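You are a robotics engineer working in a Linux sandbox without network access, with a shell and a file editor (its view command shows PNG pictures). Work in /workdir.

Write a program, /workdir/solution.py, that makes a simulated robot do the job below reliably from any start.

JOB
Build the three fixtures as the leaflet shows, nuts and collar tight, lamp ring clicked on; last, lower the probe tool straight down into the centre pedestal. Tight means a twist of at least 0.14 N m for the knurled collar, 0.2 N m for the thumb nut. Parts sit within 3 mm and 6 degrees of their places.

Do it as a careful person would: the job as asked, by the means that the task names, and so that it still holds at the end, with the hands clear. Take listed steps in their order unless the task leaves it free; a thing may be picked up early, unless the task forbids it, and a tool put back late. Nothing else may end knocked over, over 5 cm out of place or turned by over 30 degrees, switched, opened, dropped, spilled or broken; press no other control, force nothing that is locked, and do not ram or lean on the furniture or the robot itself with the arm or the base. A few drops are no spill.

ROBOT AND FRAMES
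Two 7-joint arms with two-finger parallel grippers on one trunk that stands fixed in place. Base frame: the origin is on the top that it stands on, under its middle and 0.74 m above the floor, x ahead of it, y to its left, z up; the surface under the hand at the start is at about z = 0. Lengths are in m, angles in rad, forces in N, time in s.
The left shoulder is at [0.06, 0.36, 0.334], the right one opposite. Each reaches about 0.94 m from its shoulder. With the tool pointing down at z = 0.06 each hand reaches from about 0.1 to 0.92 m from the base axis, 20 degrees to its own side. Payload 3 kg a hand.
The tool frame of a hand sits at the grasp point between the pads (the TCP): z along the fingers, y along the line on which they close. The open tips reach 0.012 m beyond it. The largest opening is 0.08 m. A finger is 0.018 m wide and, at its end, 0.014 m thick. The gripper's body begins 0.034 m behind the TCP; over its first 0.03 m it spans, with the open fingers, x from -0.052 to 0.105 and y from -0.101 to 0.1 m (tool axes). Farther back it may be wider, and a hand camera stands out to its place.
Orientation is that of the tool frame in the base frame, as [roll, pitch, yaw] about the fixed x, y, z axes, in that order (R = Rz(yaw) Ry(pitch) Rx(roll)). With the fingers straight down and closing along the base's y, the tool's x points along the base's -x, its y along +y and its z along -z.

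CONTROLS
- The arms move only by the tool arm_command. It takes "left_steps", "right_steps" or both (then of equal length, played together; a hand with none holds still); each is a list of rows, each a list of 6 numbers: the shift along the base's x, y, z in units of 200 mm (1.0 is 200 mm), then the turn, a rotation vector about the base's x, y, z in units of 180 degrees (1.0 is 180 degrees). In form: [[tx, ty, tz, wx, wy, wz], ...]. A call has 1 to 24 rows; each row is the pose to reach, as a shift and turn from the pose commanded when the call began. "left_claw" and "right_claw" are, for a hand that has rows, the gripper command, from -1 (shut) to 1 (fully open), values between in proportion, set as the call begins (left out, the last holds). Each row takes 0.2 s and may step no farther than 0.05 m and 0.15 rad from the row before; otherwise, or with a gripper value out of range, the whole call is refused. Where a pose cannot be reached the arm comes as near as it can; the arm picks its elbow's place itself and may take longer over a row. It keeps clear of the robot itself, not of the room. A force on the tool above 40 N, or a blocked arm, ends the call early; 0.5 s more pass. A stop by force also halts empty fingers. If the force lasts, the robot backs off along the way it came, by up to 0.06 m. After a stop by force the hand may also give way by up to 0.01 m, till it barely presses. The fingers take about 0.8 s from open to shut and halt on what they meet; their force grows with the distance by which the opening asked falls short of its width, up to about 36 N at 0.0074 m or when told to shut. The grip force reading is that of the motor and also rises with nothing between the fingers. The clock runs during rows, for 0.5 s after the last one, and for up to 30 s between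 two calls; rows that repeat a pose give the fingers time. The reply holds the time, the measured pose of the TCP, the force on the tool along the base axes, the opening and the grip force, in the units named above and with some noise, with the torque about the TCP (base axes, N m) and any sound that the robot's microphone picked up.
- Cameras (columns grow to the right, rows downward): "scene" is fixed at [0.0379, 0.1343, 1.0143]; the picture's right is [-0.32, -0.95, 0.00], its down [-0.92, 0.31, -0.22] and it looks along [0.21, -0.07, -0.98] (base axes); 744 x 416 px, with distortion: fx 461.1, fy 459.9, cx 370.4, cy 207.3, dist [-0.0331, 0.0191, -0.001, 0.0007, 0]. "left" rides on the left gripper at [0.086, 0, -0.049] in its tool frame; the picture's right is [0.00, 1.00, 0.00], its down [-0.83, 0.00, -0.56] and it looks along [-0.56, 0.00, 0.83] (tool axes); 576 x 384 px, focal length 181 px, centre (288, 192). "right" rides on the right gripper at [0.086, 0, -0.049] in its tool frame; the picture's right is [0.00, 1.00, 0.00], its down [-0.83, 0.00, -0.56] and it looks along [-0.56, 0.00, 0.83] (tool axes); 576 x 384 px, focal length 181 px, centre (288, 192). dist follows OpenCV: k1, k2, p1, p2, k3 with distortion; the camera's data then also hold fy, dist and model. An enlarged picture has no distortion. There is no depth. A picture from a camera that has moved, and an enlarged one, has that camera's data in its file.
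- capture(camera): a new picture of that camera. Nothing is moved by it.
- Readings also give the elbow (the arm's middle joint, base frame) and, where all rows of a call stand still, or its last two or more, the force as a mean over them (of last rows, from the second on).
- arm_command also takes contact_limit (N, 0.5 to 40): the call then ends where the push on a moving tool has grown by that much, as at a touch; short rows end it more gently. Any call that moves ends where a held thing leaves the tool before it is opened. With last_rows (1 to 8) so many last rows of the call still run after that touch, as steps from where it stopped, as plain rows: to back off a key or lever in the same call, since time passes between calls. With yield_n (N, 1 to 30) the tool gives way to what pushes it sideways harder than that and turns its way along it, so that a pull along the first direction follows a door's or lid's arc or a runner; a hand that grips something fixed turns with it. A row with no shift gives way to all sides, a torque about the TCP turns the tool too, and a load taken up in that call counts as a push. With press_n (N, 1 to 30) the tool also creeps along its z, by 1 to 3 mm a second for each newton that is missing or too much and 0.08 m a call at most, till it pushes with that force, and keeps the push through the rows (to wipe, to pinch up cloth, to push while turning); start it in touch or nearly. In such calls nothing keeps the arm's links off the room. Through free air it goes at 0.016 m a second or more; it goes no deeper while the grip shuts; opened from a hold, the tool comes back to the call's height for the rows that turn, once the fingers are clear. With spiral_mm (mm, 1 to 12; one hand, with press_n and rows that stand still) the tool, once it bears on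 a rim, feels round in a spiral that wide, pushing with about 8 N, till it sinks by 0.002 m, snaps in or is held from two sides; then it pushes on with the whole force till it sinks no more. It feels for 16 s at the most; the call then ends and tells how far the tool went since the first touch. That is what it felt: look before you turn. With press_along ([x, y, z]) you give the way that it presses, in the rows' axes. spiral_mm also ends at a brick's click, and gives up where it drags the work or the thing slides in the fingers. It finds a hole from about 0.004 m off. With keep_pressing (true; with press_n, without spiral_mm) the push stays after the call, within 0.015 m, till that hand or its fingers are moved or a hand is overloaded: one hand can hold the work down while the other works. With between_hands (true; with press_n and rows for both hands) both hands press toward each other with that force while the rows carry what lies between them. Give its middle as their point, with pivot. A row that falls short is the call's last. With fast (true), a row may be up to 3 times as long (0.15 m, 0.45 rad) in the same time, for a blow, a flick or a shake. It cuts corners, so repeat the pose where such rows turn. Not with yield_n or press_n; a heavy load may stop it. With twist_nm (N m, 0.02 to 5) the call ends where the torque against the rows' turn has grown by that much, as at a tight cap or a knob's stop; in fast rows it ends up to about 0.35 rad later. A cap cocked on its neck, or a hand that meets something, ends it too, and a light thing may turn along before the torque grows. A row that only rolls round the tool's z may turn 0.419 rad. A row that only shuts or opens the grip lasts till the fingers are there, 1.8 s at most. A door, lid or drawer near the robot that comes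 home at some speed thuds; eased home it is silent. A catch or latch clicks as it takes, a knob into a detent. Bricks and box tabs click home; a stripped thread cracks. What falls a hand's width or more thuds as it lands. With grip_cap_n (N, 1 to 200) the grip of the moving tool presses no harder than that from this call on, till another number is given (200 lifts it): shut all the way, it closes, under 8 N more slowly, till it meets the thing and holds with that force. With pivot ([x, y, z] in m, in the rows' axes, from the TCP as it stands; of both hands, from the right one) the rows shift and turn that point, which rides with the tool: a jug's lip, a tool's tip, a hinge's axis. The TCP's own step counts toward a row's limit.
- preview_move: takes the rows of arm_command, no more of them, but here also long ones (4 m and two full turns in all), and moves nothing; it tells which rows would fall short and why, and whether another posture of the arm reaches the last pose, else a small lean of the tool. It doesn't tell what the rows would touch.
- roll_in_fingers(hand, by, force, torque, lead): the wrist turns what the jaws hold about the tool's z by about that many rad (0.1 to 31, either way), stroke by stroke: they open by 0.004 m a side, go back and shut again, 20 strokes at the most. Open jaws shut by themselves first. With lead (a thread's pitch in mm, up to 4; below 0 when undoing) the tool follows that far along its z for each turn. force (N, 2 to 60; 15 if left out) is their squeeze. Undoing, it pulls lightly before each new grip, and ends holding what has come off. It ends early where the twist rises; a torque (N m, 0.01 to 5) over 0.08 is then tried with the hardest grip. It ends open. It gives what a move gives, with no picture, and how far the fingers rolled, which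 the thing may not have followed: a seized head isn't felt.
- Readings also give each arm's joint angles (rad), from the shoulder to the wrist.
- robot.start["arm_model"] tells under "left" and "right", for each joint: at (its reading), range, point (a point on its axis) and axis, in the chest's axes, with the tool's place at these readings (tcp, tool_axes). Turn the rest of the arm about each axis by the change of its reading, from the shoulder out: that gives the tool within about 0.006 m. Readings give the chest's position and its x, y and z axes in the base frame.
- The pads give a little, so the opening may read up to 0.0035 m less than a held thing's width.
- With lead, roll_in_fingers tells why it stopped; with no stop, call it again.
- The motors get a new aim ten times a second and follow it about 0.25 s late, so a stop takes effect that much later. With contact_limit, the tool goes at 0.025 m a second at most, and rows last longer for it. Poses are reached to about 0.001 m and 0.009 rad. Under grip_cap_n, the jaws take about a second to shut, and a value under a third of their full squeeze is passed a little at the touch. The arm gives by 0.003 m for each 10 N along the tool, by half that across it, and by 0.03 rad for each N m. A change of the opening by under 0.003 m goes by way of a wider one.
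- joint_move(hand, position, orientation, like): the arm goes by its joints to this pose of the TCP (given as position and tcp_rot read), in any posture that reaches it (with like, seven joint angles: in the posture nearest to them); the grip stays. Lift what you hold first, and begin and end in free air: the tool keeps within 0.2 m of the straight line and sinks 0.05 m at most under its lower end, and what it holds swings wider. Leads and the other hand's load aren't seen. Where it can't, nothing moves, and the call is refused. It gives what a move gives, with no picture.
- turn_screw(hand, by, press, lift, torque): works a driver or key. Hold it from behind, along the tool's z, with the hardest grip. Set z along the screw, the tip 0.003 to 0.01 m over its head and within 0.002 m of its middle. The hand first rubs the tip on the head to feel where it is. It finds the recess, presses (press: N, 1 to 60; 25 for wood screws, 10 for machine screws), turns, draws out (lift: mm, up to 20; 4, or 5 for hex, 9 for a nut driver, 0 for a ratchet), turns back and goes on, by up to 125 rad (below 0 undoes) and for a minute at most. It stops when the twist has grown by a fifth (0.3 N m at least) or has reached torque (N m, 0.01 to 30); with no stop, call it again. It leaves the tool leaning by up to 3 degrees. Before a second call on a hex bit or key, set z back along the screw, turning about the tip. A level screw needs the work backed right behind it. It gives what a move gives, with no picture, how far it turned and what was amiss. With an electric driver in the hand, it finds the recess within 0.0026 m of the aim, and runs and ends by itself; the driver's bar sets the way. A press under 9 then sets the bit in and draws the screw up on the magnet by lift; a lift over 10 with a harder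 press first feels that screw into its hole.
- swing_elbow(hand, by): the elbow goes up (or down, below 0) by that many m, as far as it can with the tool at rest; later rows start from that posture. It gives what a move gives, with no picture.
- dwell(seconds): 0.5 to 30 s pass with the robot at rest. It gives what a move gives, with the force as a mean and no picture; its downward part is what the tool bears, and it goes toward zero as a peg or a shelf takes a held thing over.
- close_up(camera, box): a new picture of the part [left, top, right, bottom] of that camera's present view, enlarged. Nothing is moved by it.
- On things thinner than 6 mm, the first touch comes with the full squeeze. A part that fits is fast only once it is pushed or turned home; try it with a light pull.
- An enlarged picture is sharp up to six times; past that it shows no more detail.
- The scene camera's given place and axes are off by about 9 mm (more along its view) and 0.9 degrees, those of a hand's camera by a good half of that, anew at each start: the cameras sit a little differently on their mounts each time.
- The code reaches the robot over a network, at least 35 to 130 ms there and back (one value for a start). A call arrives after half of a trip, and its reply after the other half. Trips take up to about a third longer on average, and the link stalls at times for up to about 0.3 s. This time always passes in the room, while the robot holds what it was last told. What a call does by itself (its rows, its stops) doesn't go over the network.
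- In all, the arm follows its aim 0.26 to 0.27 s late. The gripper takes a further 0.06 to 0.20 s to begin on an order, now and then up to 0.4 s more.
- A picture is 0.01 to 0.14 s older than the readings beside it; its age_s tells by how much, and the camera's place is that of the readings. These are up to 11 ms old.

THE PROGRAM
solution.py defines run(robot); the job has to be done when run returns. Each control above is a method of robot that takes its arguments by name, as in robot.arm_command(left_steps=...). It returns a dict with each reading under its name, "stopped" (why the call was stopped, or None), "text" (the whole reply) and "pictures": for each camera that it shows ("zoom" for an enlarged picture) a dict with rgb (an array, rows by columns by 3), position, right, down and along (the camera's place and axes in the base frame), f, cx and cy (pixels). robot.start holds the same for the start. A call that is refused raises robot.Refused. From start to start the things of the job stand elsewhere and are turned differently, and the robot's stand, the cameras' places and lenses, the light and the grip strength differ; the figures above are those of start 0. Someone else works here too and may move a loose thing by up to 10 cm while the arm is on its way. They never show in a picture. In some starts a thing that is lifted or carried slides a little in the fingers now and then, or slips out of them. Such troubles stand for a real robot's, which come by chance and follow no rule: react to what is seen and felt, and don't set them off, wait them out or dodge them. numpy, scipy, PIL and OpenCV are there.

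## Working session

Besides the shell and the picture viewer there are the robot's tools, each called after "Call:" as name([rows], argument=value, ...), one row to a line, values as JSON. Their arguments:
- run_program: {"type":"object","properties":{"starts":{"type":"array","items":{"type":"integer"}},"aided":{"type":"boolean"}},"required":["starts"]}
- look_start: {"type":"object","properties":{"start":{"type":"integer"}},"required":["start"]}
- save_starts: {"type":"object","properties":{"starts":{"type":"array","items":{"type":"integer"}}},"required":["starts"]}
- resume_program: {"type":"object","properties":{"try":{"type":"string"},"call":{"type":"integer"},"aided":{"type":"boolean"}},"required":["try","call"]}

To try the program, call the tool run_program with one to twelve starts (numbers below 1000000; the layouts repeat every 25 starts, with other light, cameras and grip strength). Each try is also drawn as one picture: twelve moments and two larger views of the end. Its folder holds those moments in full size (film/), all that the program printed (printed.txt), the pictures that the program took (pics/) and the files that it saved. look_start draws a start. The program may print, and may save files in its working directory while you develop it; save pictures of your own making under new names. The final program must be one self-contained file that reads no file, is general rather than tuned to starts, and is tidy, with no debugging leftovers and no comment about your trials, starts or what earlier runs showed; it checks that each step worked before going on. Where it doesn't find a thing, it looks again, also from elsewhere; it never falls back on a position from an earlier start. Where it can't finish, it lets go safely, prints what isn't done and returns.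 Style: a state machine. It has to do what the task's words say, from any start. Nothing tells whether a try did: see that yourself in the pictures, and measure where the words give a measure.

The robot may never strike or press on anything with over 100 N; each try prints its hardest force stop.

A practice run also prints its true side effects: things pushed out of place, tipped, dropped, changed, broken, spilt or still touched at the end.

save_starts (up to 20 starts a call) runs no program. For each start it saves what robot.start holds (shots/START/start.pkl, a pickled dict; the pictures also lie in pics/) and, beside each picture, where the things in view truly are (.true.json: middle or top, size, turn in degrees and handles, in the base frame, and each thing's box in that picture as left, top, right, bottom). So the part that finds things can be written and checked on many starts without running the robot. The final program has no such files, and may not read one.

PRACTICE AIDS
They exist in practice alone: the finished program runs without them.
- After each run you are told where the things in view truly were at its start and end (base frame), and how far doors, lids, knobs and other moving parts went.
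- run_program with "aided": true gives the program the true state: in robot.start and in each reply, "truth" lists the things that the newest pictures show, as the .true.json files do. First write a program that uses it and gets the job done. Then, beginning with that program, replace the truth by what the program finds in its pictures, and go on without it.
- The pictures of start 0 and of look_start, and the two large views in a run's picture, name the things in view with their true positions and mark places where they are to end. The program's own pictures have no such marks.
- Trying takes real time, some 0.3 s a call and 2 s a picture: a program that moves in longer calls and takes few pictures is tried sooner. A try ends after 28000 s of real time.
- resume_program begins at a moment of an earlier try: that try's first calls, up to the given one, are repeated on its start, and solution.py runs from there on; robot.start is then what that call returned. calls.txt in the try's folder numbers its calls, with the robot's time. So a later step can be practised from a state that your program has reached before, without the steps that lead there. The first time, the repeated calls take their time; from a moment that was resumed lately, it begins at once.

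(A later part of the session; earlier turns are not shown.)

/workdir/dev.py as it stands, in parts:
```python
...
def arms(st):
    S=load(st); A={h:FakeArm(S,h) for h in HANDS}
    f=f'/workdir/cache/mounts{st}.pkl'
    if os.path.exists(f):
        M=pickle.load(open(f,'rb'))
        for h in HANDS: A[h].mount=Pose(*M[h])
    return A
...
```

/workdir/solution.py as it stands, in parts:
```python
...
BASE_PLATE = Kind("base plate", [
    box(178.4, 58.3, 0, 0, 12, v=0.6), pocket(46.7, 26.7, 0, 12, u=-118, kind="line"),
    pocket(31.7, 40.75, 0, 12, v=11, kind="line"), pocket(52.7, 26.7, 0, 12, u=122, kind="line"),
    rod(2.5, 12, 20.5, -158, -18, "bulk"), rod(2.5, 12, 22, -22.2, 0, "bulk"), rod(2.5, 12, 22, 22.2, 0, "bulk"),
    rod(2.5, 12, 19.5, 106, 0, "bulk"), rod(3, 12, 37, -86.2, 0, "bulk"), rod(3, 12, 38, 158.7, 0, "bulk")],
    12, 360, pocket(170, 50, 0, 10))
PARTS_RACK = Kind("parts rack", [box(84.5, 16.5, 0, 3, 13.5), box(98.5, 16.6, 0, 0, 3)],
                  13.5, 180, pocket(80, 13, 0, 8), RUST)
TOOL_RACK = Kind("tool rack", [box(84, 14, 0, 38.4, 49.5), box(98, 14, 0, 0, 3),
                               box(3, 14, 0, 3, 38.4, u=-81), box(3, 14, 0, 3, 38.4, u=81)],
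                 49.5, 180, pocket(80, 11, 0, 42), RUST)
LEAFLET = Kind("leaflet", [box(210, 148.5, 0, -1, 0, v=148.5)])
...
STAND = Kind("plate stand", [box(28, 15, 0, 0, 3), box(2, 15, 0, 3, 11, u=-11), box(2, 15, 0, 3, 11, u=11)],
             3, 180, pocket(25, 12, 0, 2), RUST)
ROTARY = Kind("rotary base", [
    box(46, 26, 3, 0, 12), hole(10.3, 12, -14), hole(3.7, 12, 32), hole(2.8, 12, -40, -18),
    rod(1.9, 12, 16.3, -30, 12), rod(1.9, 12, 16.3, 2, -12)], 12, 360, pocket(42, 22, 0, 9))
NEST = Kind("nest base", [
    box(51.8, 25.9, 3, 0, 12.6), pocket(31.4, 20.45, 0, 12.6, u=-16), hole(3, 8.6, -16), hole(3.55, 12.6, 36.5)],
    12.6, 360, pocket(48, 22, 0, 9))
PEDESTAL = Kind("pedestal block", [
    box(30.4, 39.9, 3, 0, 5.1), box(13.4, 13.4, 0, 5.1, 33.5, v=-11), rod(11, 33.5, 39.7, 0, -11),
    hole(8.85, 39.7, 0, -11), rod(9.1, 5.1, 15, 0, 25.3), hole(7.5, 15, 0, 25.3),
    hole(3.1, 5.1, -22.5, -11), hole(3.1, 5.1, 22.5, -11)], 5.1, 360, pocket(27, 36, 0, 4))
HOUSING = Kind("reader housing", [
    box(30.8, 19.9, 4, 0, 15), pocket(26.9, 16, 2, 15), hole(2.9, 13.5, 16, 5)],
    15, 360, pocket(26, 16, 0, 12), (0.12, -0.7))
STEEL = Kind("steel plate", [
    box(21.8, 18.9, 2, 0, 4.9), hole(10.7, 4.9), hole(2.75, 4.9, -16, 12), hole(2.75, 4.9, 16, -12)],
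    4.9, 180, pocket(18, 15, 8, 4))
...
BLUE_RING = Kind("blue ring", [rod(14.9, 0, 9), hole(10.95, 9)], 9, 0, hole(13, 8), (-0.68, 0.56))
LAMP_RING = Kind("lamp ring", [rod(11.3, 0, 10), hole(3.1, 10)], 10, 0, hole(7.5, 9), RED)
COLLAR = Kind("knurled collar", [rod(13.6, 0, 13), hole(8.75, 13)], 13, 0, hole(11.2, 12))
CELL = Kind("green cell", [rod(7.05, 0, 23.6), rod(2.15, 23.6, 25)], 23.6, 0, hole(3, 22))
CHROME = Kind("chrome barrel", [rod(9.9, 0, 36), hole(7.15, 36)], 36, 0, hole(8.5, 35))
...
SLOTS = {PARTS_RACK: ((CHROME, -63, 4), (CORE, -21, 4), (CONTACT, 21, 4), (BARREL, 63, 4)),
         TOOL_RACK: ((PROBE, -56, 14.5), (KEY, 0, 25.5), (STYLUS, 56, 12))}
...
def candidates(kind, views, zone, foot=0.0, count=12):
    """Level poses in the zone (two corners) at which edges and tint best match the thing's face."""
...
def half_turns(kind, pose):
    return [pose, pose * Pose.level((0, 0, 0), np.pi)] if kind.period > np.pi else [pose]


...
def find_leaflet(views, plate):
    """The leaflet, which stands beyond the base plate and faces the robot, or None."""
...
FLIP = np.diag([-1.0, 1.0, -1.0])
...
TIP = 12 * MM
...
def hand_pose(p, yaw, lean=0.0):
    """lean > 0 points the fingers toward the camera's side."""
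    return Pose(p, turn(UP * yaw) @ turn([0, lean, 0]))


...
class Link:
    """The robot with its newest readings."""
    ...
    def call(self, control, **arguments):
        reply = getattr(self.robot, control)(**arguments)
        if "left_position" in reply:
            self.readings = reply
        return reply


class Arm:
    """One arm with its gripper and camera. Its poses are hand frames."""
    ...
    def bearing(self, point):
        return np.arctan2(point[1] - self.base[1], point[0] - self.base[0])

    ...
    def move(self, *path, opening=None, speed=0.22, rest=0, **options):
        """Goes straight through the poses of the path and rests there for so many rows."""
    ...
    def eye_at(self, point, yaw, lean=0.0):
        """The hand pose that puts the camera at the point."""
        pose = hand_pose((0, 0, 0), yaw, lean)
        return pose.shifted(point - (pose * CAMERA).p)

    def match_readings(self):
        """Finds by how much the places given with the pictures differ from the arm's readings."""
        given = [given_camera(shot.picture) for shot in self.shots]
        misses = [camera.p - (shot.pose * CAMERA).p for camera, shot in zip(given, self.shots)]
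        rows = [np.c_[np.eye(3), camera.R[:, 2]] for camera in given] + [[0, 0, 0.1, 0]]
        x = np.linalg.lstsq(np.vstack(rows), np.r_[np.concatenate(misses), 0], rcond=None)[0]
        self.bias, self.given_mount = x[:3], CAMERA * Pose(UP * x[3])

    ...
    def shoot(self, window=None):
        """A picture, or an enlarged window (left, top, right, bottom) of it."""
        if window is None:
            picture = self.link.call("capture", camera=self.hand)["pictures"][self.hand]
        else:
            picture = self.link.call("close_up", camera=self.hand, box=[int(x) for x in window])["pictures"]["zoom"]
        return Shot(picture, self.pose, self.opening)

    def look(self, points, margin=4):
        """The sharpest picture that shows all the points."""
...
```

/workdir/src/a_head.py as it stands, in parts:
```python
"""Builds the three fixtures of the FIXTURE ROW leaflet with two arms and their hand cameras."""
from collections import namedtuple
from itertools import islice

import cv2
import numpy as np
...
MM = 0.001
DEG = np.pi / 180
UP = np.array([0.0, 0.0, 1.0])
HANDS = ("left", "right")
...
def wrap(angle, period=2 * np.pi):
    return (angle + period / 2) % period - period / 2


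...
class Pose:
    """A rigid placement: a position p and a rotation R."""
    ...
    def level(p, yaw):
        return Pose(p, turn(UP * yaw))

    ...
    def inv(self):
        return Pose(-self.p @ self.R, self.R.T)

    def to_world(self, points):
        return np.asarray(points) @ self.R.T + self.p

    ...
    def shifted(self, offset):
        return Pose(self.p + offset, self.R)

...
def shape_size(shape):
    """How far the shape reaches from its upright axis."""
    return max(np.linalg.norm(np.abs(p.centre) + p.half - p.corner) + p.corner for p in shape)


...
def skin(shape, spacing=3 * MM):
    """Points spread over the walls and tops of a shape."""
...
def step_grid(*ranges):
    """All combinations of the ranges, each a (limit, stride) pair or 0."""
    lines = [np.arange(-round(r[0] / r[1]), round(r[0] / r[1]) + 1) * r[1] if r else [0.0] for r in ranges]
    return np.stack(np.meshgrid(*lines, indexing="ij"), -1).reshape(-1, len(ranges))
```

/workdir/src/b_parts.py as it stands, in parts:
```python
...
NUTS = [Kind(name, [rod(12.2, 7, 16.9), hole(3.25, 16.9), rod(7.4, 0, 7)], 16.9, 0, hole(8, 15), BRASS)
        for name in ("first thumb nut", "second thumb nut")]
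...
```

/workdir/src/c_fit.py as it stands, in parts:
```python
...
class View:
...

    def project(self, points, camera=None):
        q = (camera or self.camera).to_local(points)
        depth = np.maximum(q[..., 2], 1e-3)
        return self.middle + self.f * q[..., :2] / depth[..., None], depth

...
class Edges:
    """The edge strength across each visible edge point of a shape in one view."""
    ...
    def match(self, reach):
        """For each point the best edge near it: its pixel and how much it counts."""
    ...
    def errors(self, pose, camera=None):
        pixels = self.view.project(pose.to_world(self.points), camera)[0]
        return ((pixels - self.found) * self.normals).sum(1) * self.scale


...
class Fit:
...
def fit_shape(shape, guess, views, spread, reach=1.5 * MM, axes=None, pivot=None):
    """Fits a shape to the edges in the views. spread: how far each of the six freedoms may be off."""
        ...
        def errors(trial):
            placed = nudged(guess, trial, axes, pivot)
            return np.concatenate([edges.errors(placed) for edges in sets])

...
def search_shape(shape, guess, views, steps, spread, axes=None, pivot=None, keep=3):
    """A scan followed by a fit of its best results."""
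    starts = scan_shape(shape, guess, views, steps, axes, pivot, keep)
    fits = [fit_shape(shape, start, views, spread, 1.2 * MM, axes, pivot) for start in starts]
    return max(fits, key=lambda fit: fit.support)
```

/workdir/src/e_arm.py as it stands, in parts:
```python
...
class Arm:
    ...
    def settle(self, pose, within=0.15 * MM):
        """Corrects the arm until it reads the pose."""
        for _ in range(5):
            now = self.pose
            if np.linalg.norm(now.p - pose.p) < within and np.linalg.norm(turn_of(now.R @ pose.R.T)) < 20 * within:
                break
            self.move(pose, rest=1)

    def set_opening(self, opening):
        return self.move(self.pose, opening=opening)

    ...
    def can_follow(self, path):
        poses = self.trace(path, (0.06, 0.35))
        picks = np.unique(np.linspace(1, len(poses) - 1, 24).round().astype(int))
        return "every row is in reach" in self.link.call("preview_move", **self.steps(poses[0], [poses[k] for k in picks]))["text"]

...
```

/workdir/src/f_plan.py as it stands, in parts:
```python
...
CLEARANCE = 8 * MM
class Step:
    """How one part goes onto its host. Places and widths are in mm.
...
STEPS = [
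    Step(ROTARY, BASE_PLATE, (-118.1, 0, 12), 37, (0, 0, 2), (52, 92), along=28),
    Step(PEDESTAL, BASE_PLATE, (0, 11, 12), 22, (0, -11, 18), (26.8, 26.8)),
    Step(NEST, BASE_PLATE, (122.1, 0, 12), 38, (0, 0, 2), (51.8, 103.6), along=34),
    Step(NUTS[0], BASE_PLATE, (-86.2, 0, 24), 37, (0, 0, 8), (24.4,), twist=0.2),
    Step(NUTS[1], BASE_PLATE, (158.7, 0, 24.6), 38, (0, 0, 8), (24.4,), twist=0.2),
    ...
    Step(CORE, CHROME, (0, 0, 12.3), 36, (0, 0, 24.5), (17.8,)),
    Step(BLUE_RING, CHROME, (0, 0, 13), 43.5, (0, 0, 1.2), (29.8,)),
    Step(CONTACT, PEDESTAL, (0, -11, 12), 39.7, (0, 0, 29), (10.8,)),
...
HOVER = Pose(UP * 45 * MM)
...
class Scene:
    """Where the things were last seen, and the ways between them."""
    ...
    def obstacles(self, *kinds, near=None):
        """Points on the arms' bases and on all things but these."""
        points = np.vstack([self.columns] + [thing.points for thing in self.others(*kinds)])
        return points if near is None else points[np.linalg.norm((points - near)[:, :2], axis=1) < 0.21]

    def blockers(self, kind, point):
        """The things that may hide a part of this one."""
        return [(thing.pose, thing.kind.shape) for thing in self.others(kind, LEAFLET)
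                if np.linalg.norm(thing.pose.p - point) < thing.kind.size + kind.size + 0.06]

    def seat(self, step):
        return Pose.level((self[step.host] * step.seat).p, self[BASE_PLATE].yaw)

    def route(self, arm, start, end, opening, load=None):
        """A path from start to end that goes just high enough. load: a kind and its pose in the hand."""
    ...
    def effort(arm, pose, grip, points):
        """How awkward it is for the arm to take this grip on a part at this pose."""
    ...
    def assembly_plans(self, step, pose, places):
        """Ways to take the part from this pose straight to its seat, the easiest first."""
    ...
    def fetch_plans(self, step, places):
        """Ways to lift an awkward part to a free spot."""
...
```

```bash
cd /workdir; python3 - <<'E'
s=open('src/f_plan.py').read()
s=s.replace("Step(BLUE_RING, CHROME, (0, 0, 13)","Step(BLUE_RING, CHROME, (0, 0, 14.9)")
open('src/f_plan.py','w').write(s)
s=open('src/a_head.py').read()
s=s.replace("from collections import namedtuple\n","from collections import namedtuple\nfrom copy import copy\nfrom enum import Enum\n")
open('src/a_head.py','w').write(s)
s=open('src/c_fit.py').read()
s=s.replace('''    def project(self''','''    def behind(self, blockers):
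        """The same view, with more things (pose, shape) in the way."""
        view = copy(self)
        view.blockers = self.blockers + blockers
        return view

    def project(self''',1)
open('src/c_fit.py','w').write(s)
E
cat > src/g_job.py <<'E'
# ---------------------------------------------------------------- the job

State = Enum("State", "SURVEY CALIBRATE MAP NEXT_STEP SEARCH INSPECT PLAN APPROACH GRASP CARRY ALIGN INSERT "
                      "SCREW CLICK RELEASE CHECK GIVE_UP RETIRE DONE")

# Camera places (x, y to the arm's own side, z) and leans from which an arm overlooks its half of the table.
LOOKOUTS = (((0.31, 0.27, 0.36), 20 * DEG), ((0.42, 0.37, 0.38), 30 * DEG), ((0.33, 0.12, 0.36), 20 * DEG))
TILES = [(left, top, left + 192, top + 128) for left in (96, 288) for top in (0, 128)]
# The order in which things are looked for, and the side of the table that is tried first.
INVENTORY = ((PARTS_RACK, 0), (TOOL_RACK, 1), (NUTS[0], 0), (NUTS[1], 1), (BLUE_RING, 0), (LAMP_RING, 0), (HOUSING, 1),
             (PEDESTAL, 1), (NEST, 1), (ROTARY, 0), (STEEL, 0), (STAND, 0), (CELL, 0), (COLLAR, 0))
ATTEMPTS = 6


class Job:
    """The state machine. Each state is the method of its name and returns the next state."""

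    def __init__(self, robot):
        self.link = Link(robot)
        self.arms = [Arm(self.link, hand) for hand in HANDS]
        self.scene = Scene(self.arms)
        self.tiles, self.overviews = {}, {}
        self.done, self.failures, self.problem = 0, 0, ""
        self.chosen, self.held = None, None

    def run(self, state=State.SURVEY):
        while state is not State.DONE:
            state = self.enter(state)

    def enter(self, state):
        return getattr(self, state.name.lower())()

    @property
    def step(self):
        return STEPS[self.done]

    @property
    def part(self):
        return self.step.part

    @property
    def arm(self):
        return self.chosen.arm

    def retry(self, problem, state):
        """Notes a setback and goes on in that state, unless there have been too many."""
        print(f"{self.part.name}: {problem}")
        self.failures, self.problem = self.failures + 1, problem
        return state if self.failures < ATTEMPTS else State.GIVE_UP

    # ------------------------------------------------------------ moving and looking

    def travel(self, arm, goal, opening=None, rest=2):
        """Goes up, across and down to the goal. Returns why it was stopped, or None."""
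        load = (self.part, self.held) if self.held else None
        up, over, goal = self.scene.route(arm, arm.pose, goal, max(arm.opening, opening or 0), load)
        legs = [(up, {"speed": 0.12})] if np.linalg.norm(up.p - arm.pose.p) > 2 * MM else []
        if np.linalg.norm(over.p - goal.p) > 2 * MM:
            legs.append((over, {"opening": opening}))
        for pose, options in legs + [(goal, {"opening": opening, "rest": rest})]:
            stopped = arm.move(pose, **options)["stopped"]
            if stopped:
                return stopped
        return None

    def park(self, arm):
        rest = hand_pose((0.36, 0.48 * arm.side, 0.28), 0)
        if np.linalg.norm(arm.pose.p - rest.p) > 0.01:
            self.travel(arm, rest, rest=0)

    def make_way(self, arm):
        self.park(self.arms[arm is self.arms[0]])

    def overlook(self, arm, number):
        """Pictures of the arm's half of the table from one of the lookouts."""
        place, lean = LOOKOUTS[number]
        arm.move(arm.pose.shifted(UP * max(0.33 - arm.pose.p[2], 0)), arm.eye_at(np.multiply(place, (1, arm.side, 1)), 0, lean), rest=3)
        self.tiles[arm] = [arm.shoot(window) for window in TILES]

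    def spot(self, kind, arm, zone=None):
        """Looks for a thing in the arm's newest overview and enters it in the scene."""
        zone = np.array([(0.08, 0), (0.53, 0.52 * arm.side)]) if zone is None else zone
        finder = find_rack if kind in (PARTS_RACK, TOOL_RACK, STAND) else find_loose
        others = self.scene.others(kind, *{STAND: [STEEL], STEEL: [STAND]}.get(kind, ()))
        fit = finder(kind, [arm.view(shot) for shot in self.tiles[arm]], zone, others)
        if fit:
            self.scene[kind] = fit.pose
            for part, u, z in SLOTS.get(kind, ()):
                self.scene[part] = fit.pose * Pose((u * MM, 0, z * MM))
        return bool(fit)

    def sight(self, arm, *things, margin=6 * MM):
        """A close view of these things (kind, pose)."""
        points = np.vstack([pose.to_world(kind.skin[::5]) for kind, pose in things])
        return arm.view(arm.look(np.vstack([points + offset for offset in step_grid((margin, margin), (margin, margin), 0)])))

    def refine(self, kind, guess, views, shift, also=()):
        """The pose of a resting thing that may be so far from the guess."""
        views = [view.behind(self.scene.blockers(kind, guess.p) + list(also)) for view in views]
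        swing = min(shift / kind.size, 6 * DEG) if kind.period else 0
        steps = step_grid((shift, 0.75 * MM), (shift, 0.75 * MM), 0, 0, 0, swing and (swing, 1.5 * DEG))
        spread = [shift, shift, 0.15 * MM, 0.003, 0.003, swing]
        return search_shape(kind.shape, guess, views, steps, spread, keep=2)

    def in_hand(self, view):
        """The held part's fit."""
        guess = view.hand * self.held
        spread = [0.5 * MM, 0.25 * MM, 0.3 * MM, 0.004, 0.01, 0.004 * bool(self.part.period)]
        return fit_shape(self.part.shape, guess, [view], spread, 1.2 * MM, view.hand.R, view.hand.p)

    def holding(self):
        return -4.5 * MM < self.arm.opening - self.chosen.grip.width < 1.5 * MM

    # ------------------------------------------------------------ getting to know the table

    def survey(self):
        for number in range(len(LOOKOUTS)):
            for arm in self.arms:
                self.overlook(arm, number)
                self.overviews[arm] = arm.shoot()
                arm.shots.append(self.overviews[arm])
            for arm in self.arms:
                views = [arm.view(self.overviews[arm])]
                fits = [fit_shape(BASE_PLATE.shape, pose, views, [0.01, 0.01, MM, 0.002, 0.002, 0.05], 6 * MM)
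                        for pose in islice(candidates(BASE_PLATE, views, np.array([(0.15, -0.3), (0.5, 0.3)])), 3)]
                best = max(fits, key=lambda fit: fit.support, default=None)
                if best and best.support > 0.35:
                    self.scene[BASE_PLATE] = best.pose
                    return State.CALIBRATE
        self.problem = "the base plate was not found"
        return State.GIVE_UP

    def calibrate(self):
        plates = []
        for arm in self.arms:
            self.make_way(arm)
            plate, shots = self.scene[BASE_PLATE], []
            row = plate.R[:, 0] * np.sign(plate.R[1, 0]) * arm.side
            for along, roll in ((0.12, 50), (0, 50), (0, -50), (0, -150), (-0.12, -60)):
                point = plate.p + along * row + UP * 0.115
                pose = hand_pose(point, arm.bearing(point) + roll * DEG * arm.side)
                arm.move(*([] if shots else [pose.shifted(UP * 0.06)]), pose, rest=3)
                shots.append(arm.shoot((156, 62, 420, 238)))
            arm.shots += shots
            arm.match_readings()
            views = [arm.view(shot) for shot in shots]
            result = calibrate(views, plate) or calibrate(views, half_turns(BASE_PLATE, plate)[1])
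            if result is None:
                self.problem = "the hand cameras could not be calibrated on the base plate"
                return State.GIVE_UP
            arm.mount, self.scene[BASE_PLATE] = result
            plates.append(result[1])
            arm.move(arm.pose.shifted(UP * 0.08))
        self.scene[BASE_PLATE] = Pose.level((plates[0].p + plates[1].p) / 2, plates[0].yaw + wrap(plates[1].yaw - plates[0].yaw) / 2)
        return State.MAP

    def map(self):
        leaflet = find_leaflet([arm.view(shot) for arm, shot in self.overviews.items()], self.scene[BASE_PLATE])
        if leaflet:
            self.scene[LEAFLET] = leaflet.pose
        for kind, side in INVENTORY:
            if not self.spot(kind, self.arms[side]) and kind is not STAND:
                self.spot(kind, self.arms[1 - side])
        return State.NEXT_STEP

    # ------------------------------------------------------------ fetching a part

    def next_step(self):
        if self.done == len(STEPS):
            return State.RETIRE
        self.failures = 0
        return State.PLAN if self.part in self.scene.things else State.SEARCH

    def search(self):
        self.problem = "not found"
        return State.GIVE_UP

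    def plan(self):
        step, scene = self.step, self.scene
        places = scene.places(step)
        for plans in (lambda: scene.assembly_plans(step, scene[self.part], places), lambda: scene.fetch_plans(step, places)):
            for plan in islice(plans(), 12):
                self.make_way(plan.arm)
                pick, place = scene[self.part] * plan.grip.pose, plan.goal * plan.grip.pose
                opening, load = plan.grip.width + CLEARANCE, (self.part, plan.grip.pose.inv())
                if plan.arm.can_follow(scene.route(plan.arm, plan.arm.pose, pick * HOVER, opening) + [pick]
                                       + scene.route(plan.arm, pick, place, opening, load)):
                    self.chosen = plan
                    return State.APPROACH
        self.problem = "no way to grip it"
        return State.GIVE_UP

    def approach(self):
        guess, grip = self.scene[self.part], self.chosen.grip
        if self.travel(self.arm, guess * grip.pose * HOVER, grip.width + CLEARANCE):
            return self.retry("the arm was stopped on its way", State.SEARCH)
        view = self.sight(self.arm, (self.part, guess))
        fits = [self.refine(self.part, pose, [view], 6 * MM) for pose in half_turns(self.part, guess)]
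        fit = max(fits, key=lambda fit: fit.support)
        if fit.support < 0.45:
            return self.retry("it is not where it was", State.SEARCH)
        self.scene[self.part] = fit.pose
        points = self.scene.obstacles(self.part, near=fit.pose.p)
        if fit is not fits[0] or self.scene.effort(self.arm, fit.pose, grip, points) == np.inf:
            return self.retry("it needs another grip", State.PLAN)
        return State.GRASP

    def grasp(self):
        arm, grip = self.arm, self.chosen.grip
        hand = self.scene[self.part] * grip.pose
        above = hand * Pose(UP * (self.part.height + TIP + 3 * MM - grip.pose.p[2]) / grip.pose.R[2, 2])
        arm.move(above, speed=0.1)
        arm.settle(above, 0.6 * MM)
        if arm.move(hand, contact_limit=6)["stopped"]:
            arm.move(hand * HOVER, speed=0.1)
            return self.retry("the fingers met something on their way down", State.APPROACH)
        arm.settle(hand, 0.3 * MM)
        arm.set_opening(0)
        if not self.holding():
            arm.set_opening(grip.width + CLEARANCE)
            arm.move(hand * HOVER, speed=0.1)
            return self.retry("the fingers did not close on it", State.APPROACH)
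        self.held = grip.pose.inv().shifted(UP * (hand.p - arm.pose.p) @ hand.R[:, 2])
        return State.CARRY

    def carry(self):
        lift = self.step.depth + 16 * MM if self.chosen.final else 8 * MM
        stopped = self.travel(self.arm, self.chosen.goal.shifted(UP * lift) * self.held.inv())
        if stopped or not self.holding():
            self.problem = f"lost: {stopped}"
            return State.GIVE_UP
        if self.chosen.final:
            return State.ALIGN
        self.arm.move(self.chosen.goal.shifted(-UP * 2 * MM) * self.held.inv(), contact_limit=3)
        return State.RELEASE

    # ------------------------------------------------------------ putting it in

    def align(self):
        step, arm, goal = self.step, self.arm, self.chosen.goal
        host = self.scene[step.host]
        local = BASE_PLATE if step.host is BASE_PLATE else None
        view = self.sight(arm, (self.part, arm.pose * self.held), (self.part, goal) if local else (step.host, host), margin=3 * MM)
        held = self.in_hand(view)
        self.held = view.hand.inv() * held.pose
        self.scene.things.pop(self.part, None)
        if not local:
            self.scene[step.host] = self.refine(step.host, host, [view], MM, [(held.pose, self.part.shape)]).pose
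        self.chosen = self.chosen._replace(goal=Pose(self.scene.seat(step).p, goal.R))
        return State.INSERT

    def height(self):
        """How far the held part is above its goal."""
        return (self.arm.pose * self.held).p[2] - self.chosen.goal.p[2]

    def insert(self):
        step, arm = self.step, self.arm
        seated = self.chosen.goal * self.held.inv()
        entry = seated.shifted(UP * (step.depth + 1.5 * MM))
        arm.move(entry, speed=0.06, rest=1)
        arm.settle(entry)
        arm.move(seated.shifted(-UP * 6 * MM), contact_limit=5)
        if self.height() > step.depth - 1.5 * MM and not step.twist:
            arm.move(arm.pose, rest=2, press_n=8, spiral_mm=2)
        return State.SCREW if step.twist else State.CLICK if step.click else State.RELEASE

    def screw(self):
        for _ in range(4):
            reply = self.link.call("roll_in_fingers", hand=self.arm.hand, by=31, force=20, torque=self.step.twist * 1.5, lead=1.0)
            if "twist" in reply["text"]:
                break
        return State.RELEASE

    def click(self):
        self.arm.move(self.arm.pose, rest=10, press_n=self.step.click)
        return State.RELEASE

    def release(self):
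        arm = self.arm
        self.scene[self.part] = Pose((arm.pose * self.held).p, self.chosen.goal.R)
        self.held = None
        arm.set_opening(self.chosen.grip.width + CLEARANCE)
        arm.move(arm.pose * HOVER, speed=0.08, rest=2)
        return State.CHECK

    def check(self):
        guess = self.scene[self.part]
        fit = self.refine(self.part, guess, [self.sight(self.arm, (self.part, guess))], 3 * MM)
        self.scene[self.part] = fit.pose
        if not self.chosen.final:
            return State.PLAN
        self.done += 1
        return State.NEXT_STEP

    # ------------------------------------------------------------ ending

    def give_up(self):
        print("Stopped:", self.problem)
        print("Not done:", ", ".join(step.part.name for step in STEPS[self.done:]))
        return State.DONE

    def retire(self):
        for arm in self.arms:
            self.park(arm)
        return State.DONE


def run(robot):
    Job(robot).run()
E
cat > hooks.py <<'E'


# ======================= development hooks
import pickle, time, io, re, traceback
from PIL import Image
np.set_printoptions(precision=2, suppress=True, linewidth=200)
_LOG = open('log.txt', 'w')
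_N = {'calls': 0, 'state': 0, 'pic': 0}
def log(*a):
    print(*a, file=_LOG, flush=True)
_print = print
def show(P): return '(%.2f %.2f %.2f yaw %.1f tilt %.1f)' % (*(P.p * 1000), P.yaw / DEG, P.tilt / DEG)
def overlay(view, items, gamma=0.7):
    im = (255 * (view.smooth / 255) ** gamma).astype(np.uint8)
    for shape, pose in items:
        e = Edges(shape, pose, view, 0.6 * MM, np.clip(shape_size(shape) / 25, 0.6 * MM, 3 * MM))
        if not len(e.points): continue
        e.match(0.4 * MM); ok = (np.abs(e.errors(pose)) < np.maximum(0.45 * MM, 1.1 * e.scale)) & (e.weight > 0.25)
        for p, o in zip(e.pixels, ok):
            cv2.circle(im, tuple(int(round(x * 16)) for x in p), 12, (0, 255, 0) if o else (255, 0, 255), -1, cv2.LINE_AA, 4)
    return Image.fromarray(im).rotate(180)
_KINDS = {k.name: k for k in [BASE_PLATE, LEAFLET, PARTS_RACK, TOOL_RACK, STAND] + [s.part for s in STEPS]}
class _P(pickle.Pickler):
    def persistent_id(s, o):
        if isinstance(o, Kind): return ('kind', o.name)
        if isinstance(o, Link): return ('link', '')
        if isinstance(o, State): return ('state', o.name)
        if isinstance(o, type) and o.__name__ in globals() and globals()[o.__name__] is o and o.__module__ == Pose.__module__: return ('class', o.__name__)
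class _U(pickle.Unpickler):
    def persistent_load(s, i):
        return _KINDS[i[1]] if i[0] == 'kind' else s.link if i[0] == 'link' else State[i[1]] if i[0] == 'state' else globals()[i[1]]
def dump(o, f): 
    with open(f, 'wb') as h: _P(h).dump(o)
_call = Link.call
def _logged(self, control, **k):
    t = time.time()
    r = _call(self, control, **k); _N['calls'] += 1
    if control in ('capture', 'close_up'): return r
    if control == 'preview_move':
        log('   #%d preview %s' % (_N['calls'], 'ok' if 'every row is in reach' in r['text'] else r['text'][:150])); return r
    h = k.get('hand') or ('left' if 'left_steps' in k else 'right')
    opts = {a: (round(b, 3) if isinstance(b, float) else b) for a, b in k.items() if 'steps' not in a and a != 'hand'}
    R = Rotation.from_euler('xyz', r[h + '_tcp_rot']).as_matrix() @ FLIP
    said = ' | '.join(l for l in r['text'].split('\n') if not re.match(r'(clock|left_|right_|chest)', l) and l.strip())
    log('   #%d t%.0f %s%s %s %s -> %s o%.1f F%s T%s %s' % (_N['calls'], r['clock'], h[0], len(k.get(h + '_steps', '')), '' if control == 'arm_command' else control, opts or '',
        show(Pose(r[h + '_position'], R)), r[h + '_opening'] * 1000, r[h + '_wrist_force'], r[h + '_ft_torque'], said[:420]))
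    return r
Link.call = _logged
def _watch(name, get):
    f = getattr(Job, name)
    def g(self, *a, **k):
        r = f(self, *a, **k)
        kind, guess, views = get(self, *a, **k)
        _N['pic'] += 1
        log('  FIT%d %s %s sup %.2f n%d d=%s %s' % (_N['pic'], name, kind.name, r.support, r.count, (r.pose.p - guess.p) * 1000, show(r.pose)))
        overlay(views[0], [(kind.shape, r.pose)]).save('fit%03d.jpg' % _N['pic'], quality=88)
        dump((kind, guess, r.pose, [(v.__dict__ | {'smooth': v.smooth.round().astype(np.uint8)}) for v in views]), 'fit%03d.pkl' % _N['pic'])
        return r
    setattr(Job, name, g)
_watch('refine', lambda self, kind, guess, views, shift, also=(), **k: (kind, guess, [v.behind(self.scene.blockers(kind, guess.p) + list(also)) for v in views]))
_watch('in_hand', lambda self, view, *a, **k: (self.part, view.hand * self.held, [view]))
_enter = Job.enter
STOP = lambda job, state: False
def _entered(self, state):
    _N['state'] += 1
    if STOP(self, state): return State.DONE
    keep = {k: v for k, v in self.__dict__.items() if not (k in ('tiles', 'overviews') and state.value > State.MAP.value)}
    if state.value > State.MAP.value:
        for a in self.arms: a.shots = []
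    if state.name in ('MAP', 'NEXT_STEP', 'PLAN', 'GRASP', 'ALIGN', 'INSERT', 'SCREW', 'CLICK', 'SEARCH', 'DRAG', 'CARRY', 'RELEASE'):
        dump((state, keep, dict(_N)), 'state%03d.pkl' % _N['state'])
    extra = ''
    if state is State.APPROACH: extra = '%s grip %s w%.0f goal %s %s' % (self.arm.hand, show(self.chosen.grip.pose), self.chosen.grip.width * 1000, show(self.chosen.goal), 'final' if self.chosen.final else 'STAGE')
    if state is State.RELEASE and self.held: extra = 'height %.2f' % (self.height() * 1000)
    log('S%d #%d %s %s real %.0f %s' % (_N['state'], _N['calls'], state.name, self.part.name if self.done < len(STEPS) else '', time.time() - _T0, extra))
    r = _enter(self, state)
    if state is State.MAP:
        for k, t in self.scene.things.items(): log('    ', k.name, show(t.pose))
    return r
Job.enter = _entered
def print(*a):
    _print(*a); log('PRINT', *a)
_T0 = time.time()
RESUME = None
def run(robot):
    try:
        if RESUME is None:
            return Job(robot).run()
        import base64, zlib
        u = _U(io.BytesIO(zlib.decompress(base64.b64decode(RESUME)))); u.link = Link(robot)
        state, keep, n = u.load(); _N.update(n); _N['state'] -= 1
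        job = Job.__new__(Job); job.tiles, job.overviews = {}, {}; job.__dict__.update(keep)
        if 'left_position' not in robot.start: u.link.call('dwell', seconds=0.5)
        resumed(job, state)
    except Exception:
        log(traceback.format_exc()); raise
def resumed(job, state): job.run(state)
E
cat > build.sh <<'E'
#!/bin/bash
# build.sh clean | build.sh [-r statefile] [extra.py]
cd /workdir
if [ "$1" = clean ]; then cat src/[a-y]_*.py > solution.py; exit; fi
cat src/[a-y]_*.py hooks.py > solution.py
if [ "$1" = -r ]; then python3 -c "
import base64,zlib,sys
print('RESUME =',repr(base64.b64encode(zlib.compress(open('$2','rb').read())).decode()))" >> solution.py
n=$(basename $2 .pkl | sed 's/state0*//'); grep "^S$n " $(dirname $2)/log.txt; shift 2; fi
[ -n "$1" ] && cat $1 >> solution.py
python3 -m py_compile solution.py
E
cat > x.py <<'E'
STOP = lambda job, state: job.done == 5
E
./build.sh x.py
```

```text
(no output)
```

Call:
run_program(starts=[3])

```text
start 3: the program crashed; ended at 0 s after 0 calls; force stops 0; side effects: none; picture: runs/014_start3/film.png
truly, at the start (base frame, m): rotary base middle [0.136, 0.098, 0.009], turned -124.0 degrees; steel plate middle [0.323, 0.257, 0.004], turned -94.0 degrees; chrome barrel middle [0.405, 0.288, 0.022], turned -90.0 degrees; blue ring middle [0.234, 0.194, 0.005], turned -59.0 degrees; brass core middle [0.405, 0.246, 0.02], turned -90.0 degrees; trial key tool middle [0.405, -0.325, 0.056], turned -90.0 degrees; pedestal block middle [0.318, -0.467, 0.02], turned -74.0 degrees; green cell middle [0.422, 0.374, 0.013], turned -102.0 degrees; spring contact middle [0.405, 0.204, 0.024], turned -90.0 degrees; pedestal barrel middle [0.405, 0.162, 0.035], turned -90.0 degrees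; trial probe tool middle [0.405, -0.269, 0.047], turned -90.0 degrees; nest base middle [0.249, -0.306, 0.006], turned -98.0 degrees; reader housing middle [0.337, -0.328, 0.007], turned -101.0 degrees; trial stylus tool middle [0.405, -0.381, 0.047], turned -90.0 degrees; knurled collar middle [0.226, 0.26, 0.007], turned -88.0 degrees; lamp ring middle [0.297, 0.406, 0.005], turned -109.0 degrees
truly, at the end (base frame, m): rotary base middle [0.136, 0.098, 0.009], turned -124.0 degrees; steel plate middle [0.323, 0.257, 0.004], turned -94.0 degrees; chrome barrel middle [0.405, 0.288, 0.022], turned -90.0 degrees; blue ring middle [0.234, 0.194, 0.005], turned -59.0 degrees; brass core middle [0.405, 0.246, 0.02], turned -90.0 degrees; trial key tool middle [0.405, -0.325, 0.056], turned -90.0 degrees; pedestal block middle [0.318, -0.467, 0.02], turned -74.0 degrees; green cell middle [0.422, 0.374, 0.013], turned -102.0 degrees; spring contact middle [0.405, 0.204, 0.024], turned -90.0 degrees; pedestal barrel middle [0.405, 0.162, 0.035], turned -90.0 degrees; trial probe tool middle [0.405, -0.269, 0.047], turned -90.0 degrees; nest base middle [0.249, -0.306, 0.006], turned -98.0 degrees; reader housing middle [0.337, -0.328, 0.007], turned -101.0 degrees; trial stylus tool middle [0.405, -0.381, 0.047], turned -90.0 degrees; knurled collar middle [0.226, 0.26, 0.007], turned -88.0 degrees; lamp ring middle [0.297, 0.406, 0.005], turned -109.0 degrees
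Traceback (most recent call last):
  File "solution.py", line 1396, in run
    return Job(robot).run()
           ~~~~~~~~~~~~~~^^
  File "solution.py", line 1027, in run
    state = self.enter(state)
  File "solution.py", line 1383, in _entered
    log('S%d #%d %s %s real %.0f %s' % (_N['state'], _N['calls'], state.name, self.part.name if self.done < len(STEPS) else '', time.time() - _T0, extra))
    ~~~^^^^^^^^^^^^^^^^^^^^^^^^^^^^^^^^^^^^^^^^^^^^^^^^^^^^^^^^^^^^^^^^^^^^^^^^^^^^^^^^^^^^^^^^^^^^^^^^^^^^^^^^^^^^^^^^^^^^^^^^^^^^^^^^^^^^^^^^^^^^^^^^^^^
  File "solution.py", line 1318, in log
    print(*a, file=_LOG, flush=True)
    ~~~~~^^^^^^^^^^^^^^^^^^^^^^^^^^^
TypeError: print() got an unexpected keyword argument 'file'

During handling of the above exception, another exception occurred:

Traceback (most recent call last):
  File "solution.py", line 1404, in run
    log(traceback.format_exc()); raise
    ~~~^^^^^^^^^^^^^^^^^^^^^^^^
  File "solution.py", line 1318, in log
    print(*a, file=_LOG, flush=True)
    ~~~~~^^^^^^^^^^^^^^^^^^^^^^^^^^^
TypeError: print() got an unexpected keyword argument 'file'
```

```bash
cd /workdir; sed -i 's/    print(\*a, file=_LOG, flush=True)/    _print(*a, file=_LOG, flush=True)/' hooks.py; ./build.sh x.py
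```

```text
(no output)
```

Call:
run_program(starts=[3])

```text
start 3: the program ran to its end; ended at 232 s after 148 calls; force stops 0; side effects: none; picture: runs/015_start3/film.png
truly, at the start (base frame, m): rotary base middle [0.136, 0.098, 0.009], turned -124.0 degrees; steel plate middle [0.323, 0.257, 0.004], turned -94.0 degrees; chrome barrel middle [0.405, 0.288, 0.022], turned -90.0 degrees; blue ring middle [0.234, 0.194, 0.005], turned -59.0 degrees; brass core middle [0.405, 0.246, 0.02], turned -90.0 degrees; trial key tool middle [0.405, -0.325, 0.056], turned -90.0 degrees; pedestal block middle [0.318, -0.467, 0.02], turned -74.0 degrees; green cell middle [0.422, 0.374, 0.013], turned -102.0 degrees; spring contact middle [0.405, 0.204, 0.024], turned -90.0 degrees; pedestal barrel middle [0.405, 0.162, 0.035], turned -90.0 degrees; trial probe tool middle [0.405, -0.269, 0.047], turned -90.0 degrees; nest base middle [0.249, -0.306, 0.006], turned -98.0 degrees; reader housing middle [0.337, -0.328, 0.007], turned -101.0 degrees; trial stylus tool middle [0.405, -0.381, 0.047], turned -90.0 degrees; knurled collar middle [0.226, 0.26, 0.007], turned -88.0 degrees; lamp ring middle [0.297, 0.406, 0.005], turned -109.0 degrees
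truly, at the end (base frame, m): rotary base middle [0.31, 0.068, 0.021], turned -90.0 degrees; steel plate middle [0.323, 0.257, 0.004], turned -94.0 degrees; chrome barrel middle [0.405, 0.288, 0.022], turned -90.0 degrees; blue ring middle [0.234, 0.194, 0.005], turned -59.0 degrees; brass core middle [0.405, 0.246, 0.02], turned -90.0 degrees; trial key tool middle [0.405, -0.325, 0.056], turned -90.0 degrees; pedestal block middle [0.321, -0.05, 0.032], turned -89.0 degrees; green cell middle [0.422, 0.374, 0.013], turned -102.0 degrees; spring contact middle [0.405, 0.204, 0.024], turned -90.0 degrees; pedestal barrel middle [0.405, 0.162, 0.035], turned -90.0 degrees; trial probe tool middle [0.405, -0.269, 0.047], turned -90.0 degrees; nest base middle [0.307, -0.172, 0.023], turned -85.0 degrees; reader housing middle [0.337, -0.328, 0.007], turned -101.0 degrees; trial stylus tool middle [0.405, -0.381, 0.047], turned -90.0 degrees; knurled collar middle [0.226, 0.26, 0.007], turned -88.0 degrees; lamp ring middle [0.297, 0.406, 0.005], turned -109.0 degrees
Stopped: no way to grip it
Not done: first thumb nut, second thumb nut, chrome barrel, steel plate, brass core, blue ring, spring contact, green cell, pedestal barrel, knurled collar, lamp ring, reader housing, key tool, stylus tool, probe tool
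```

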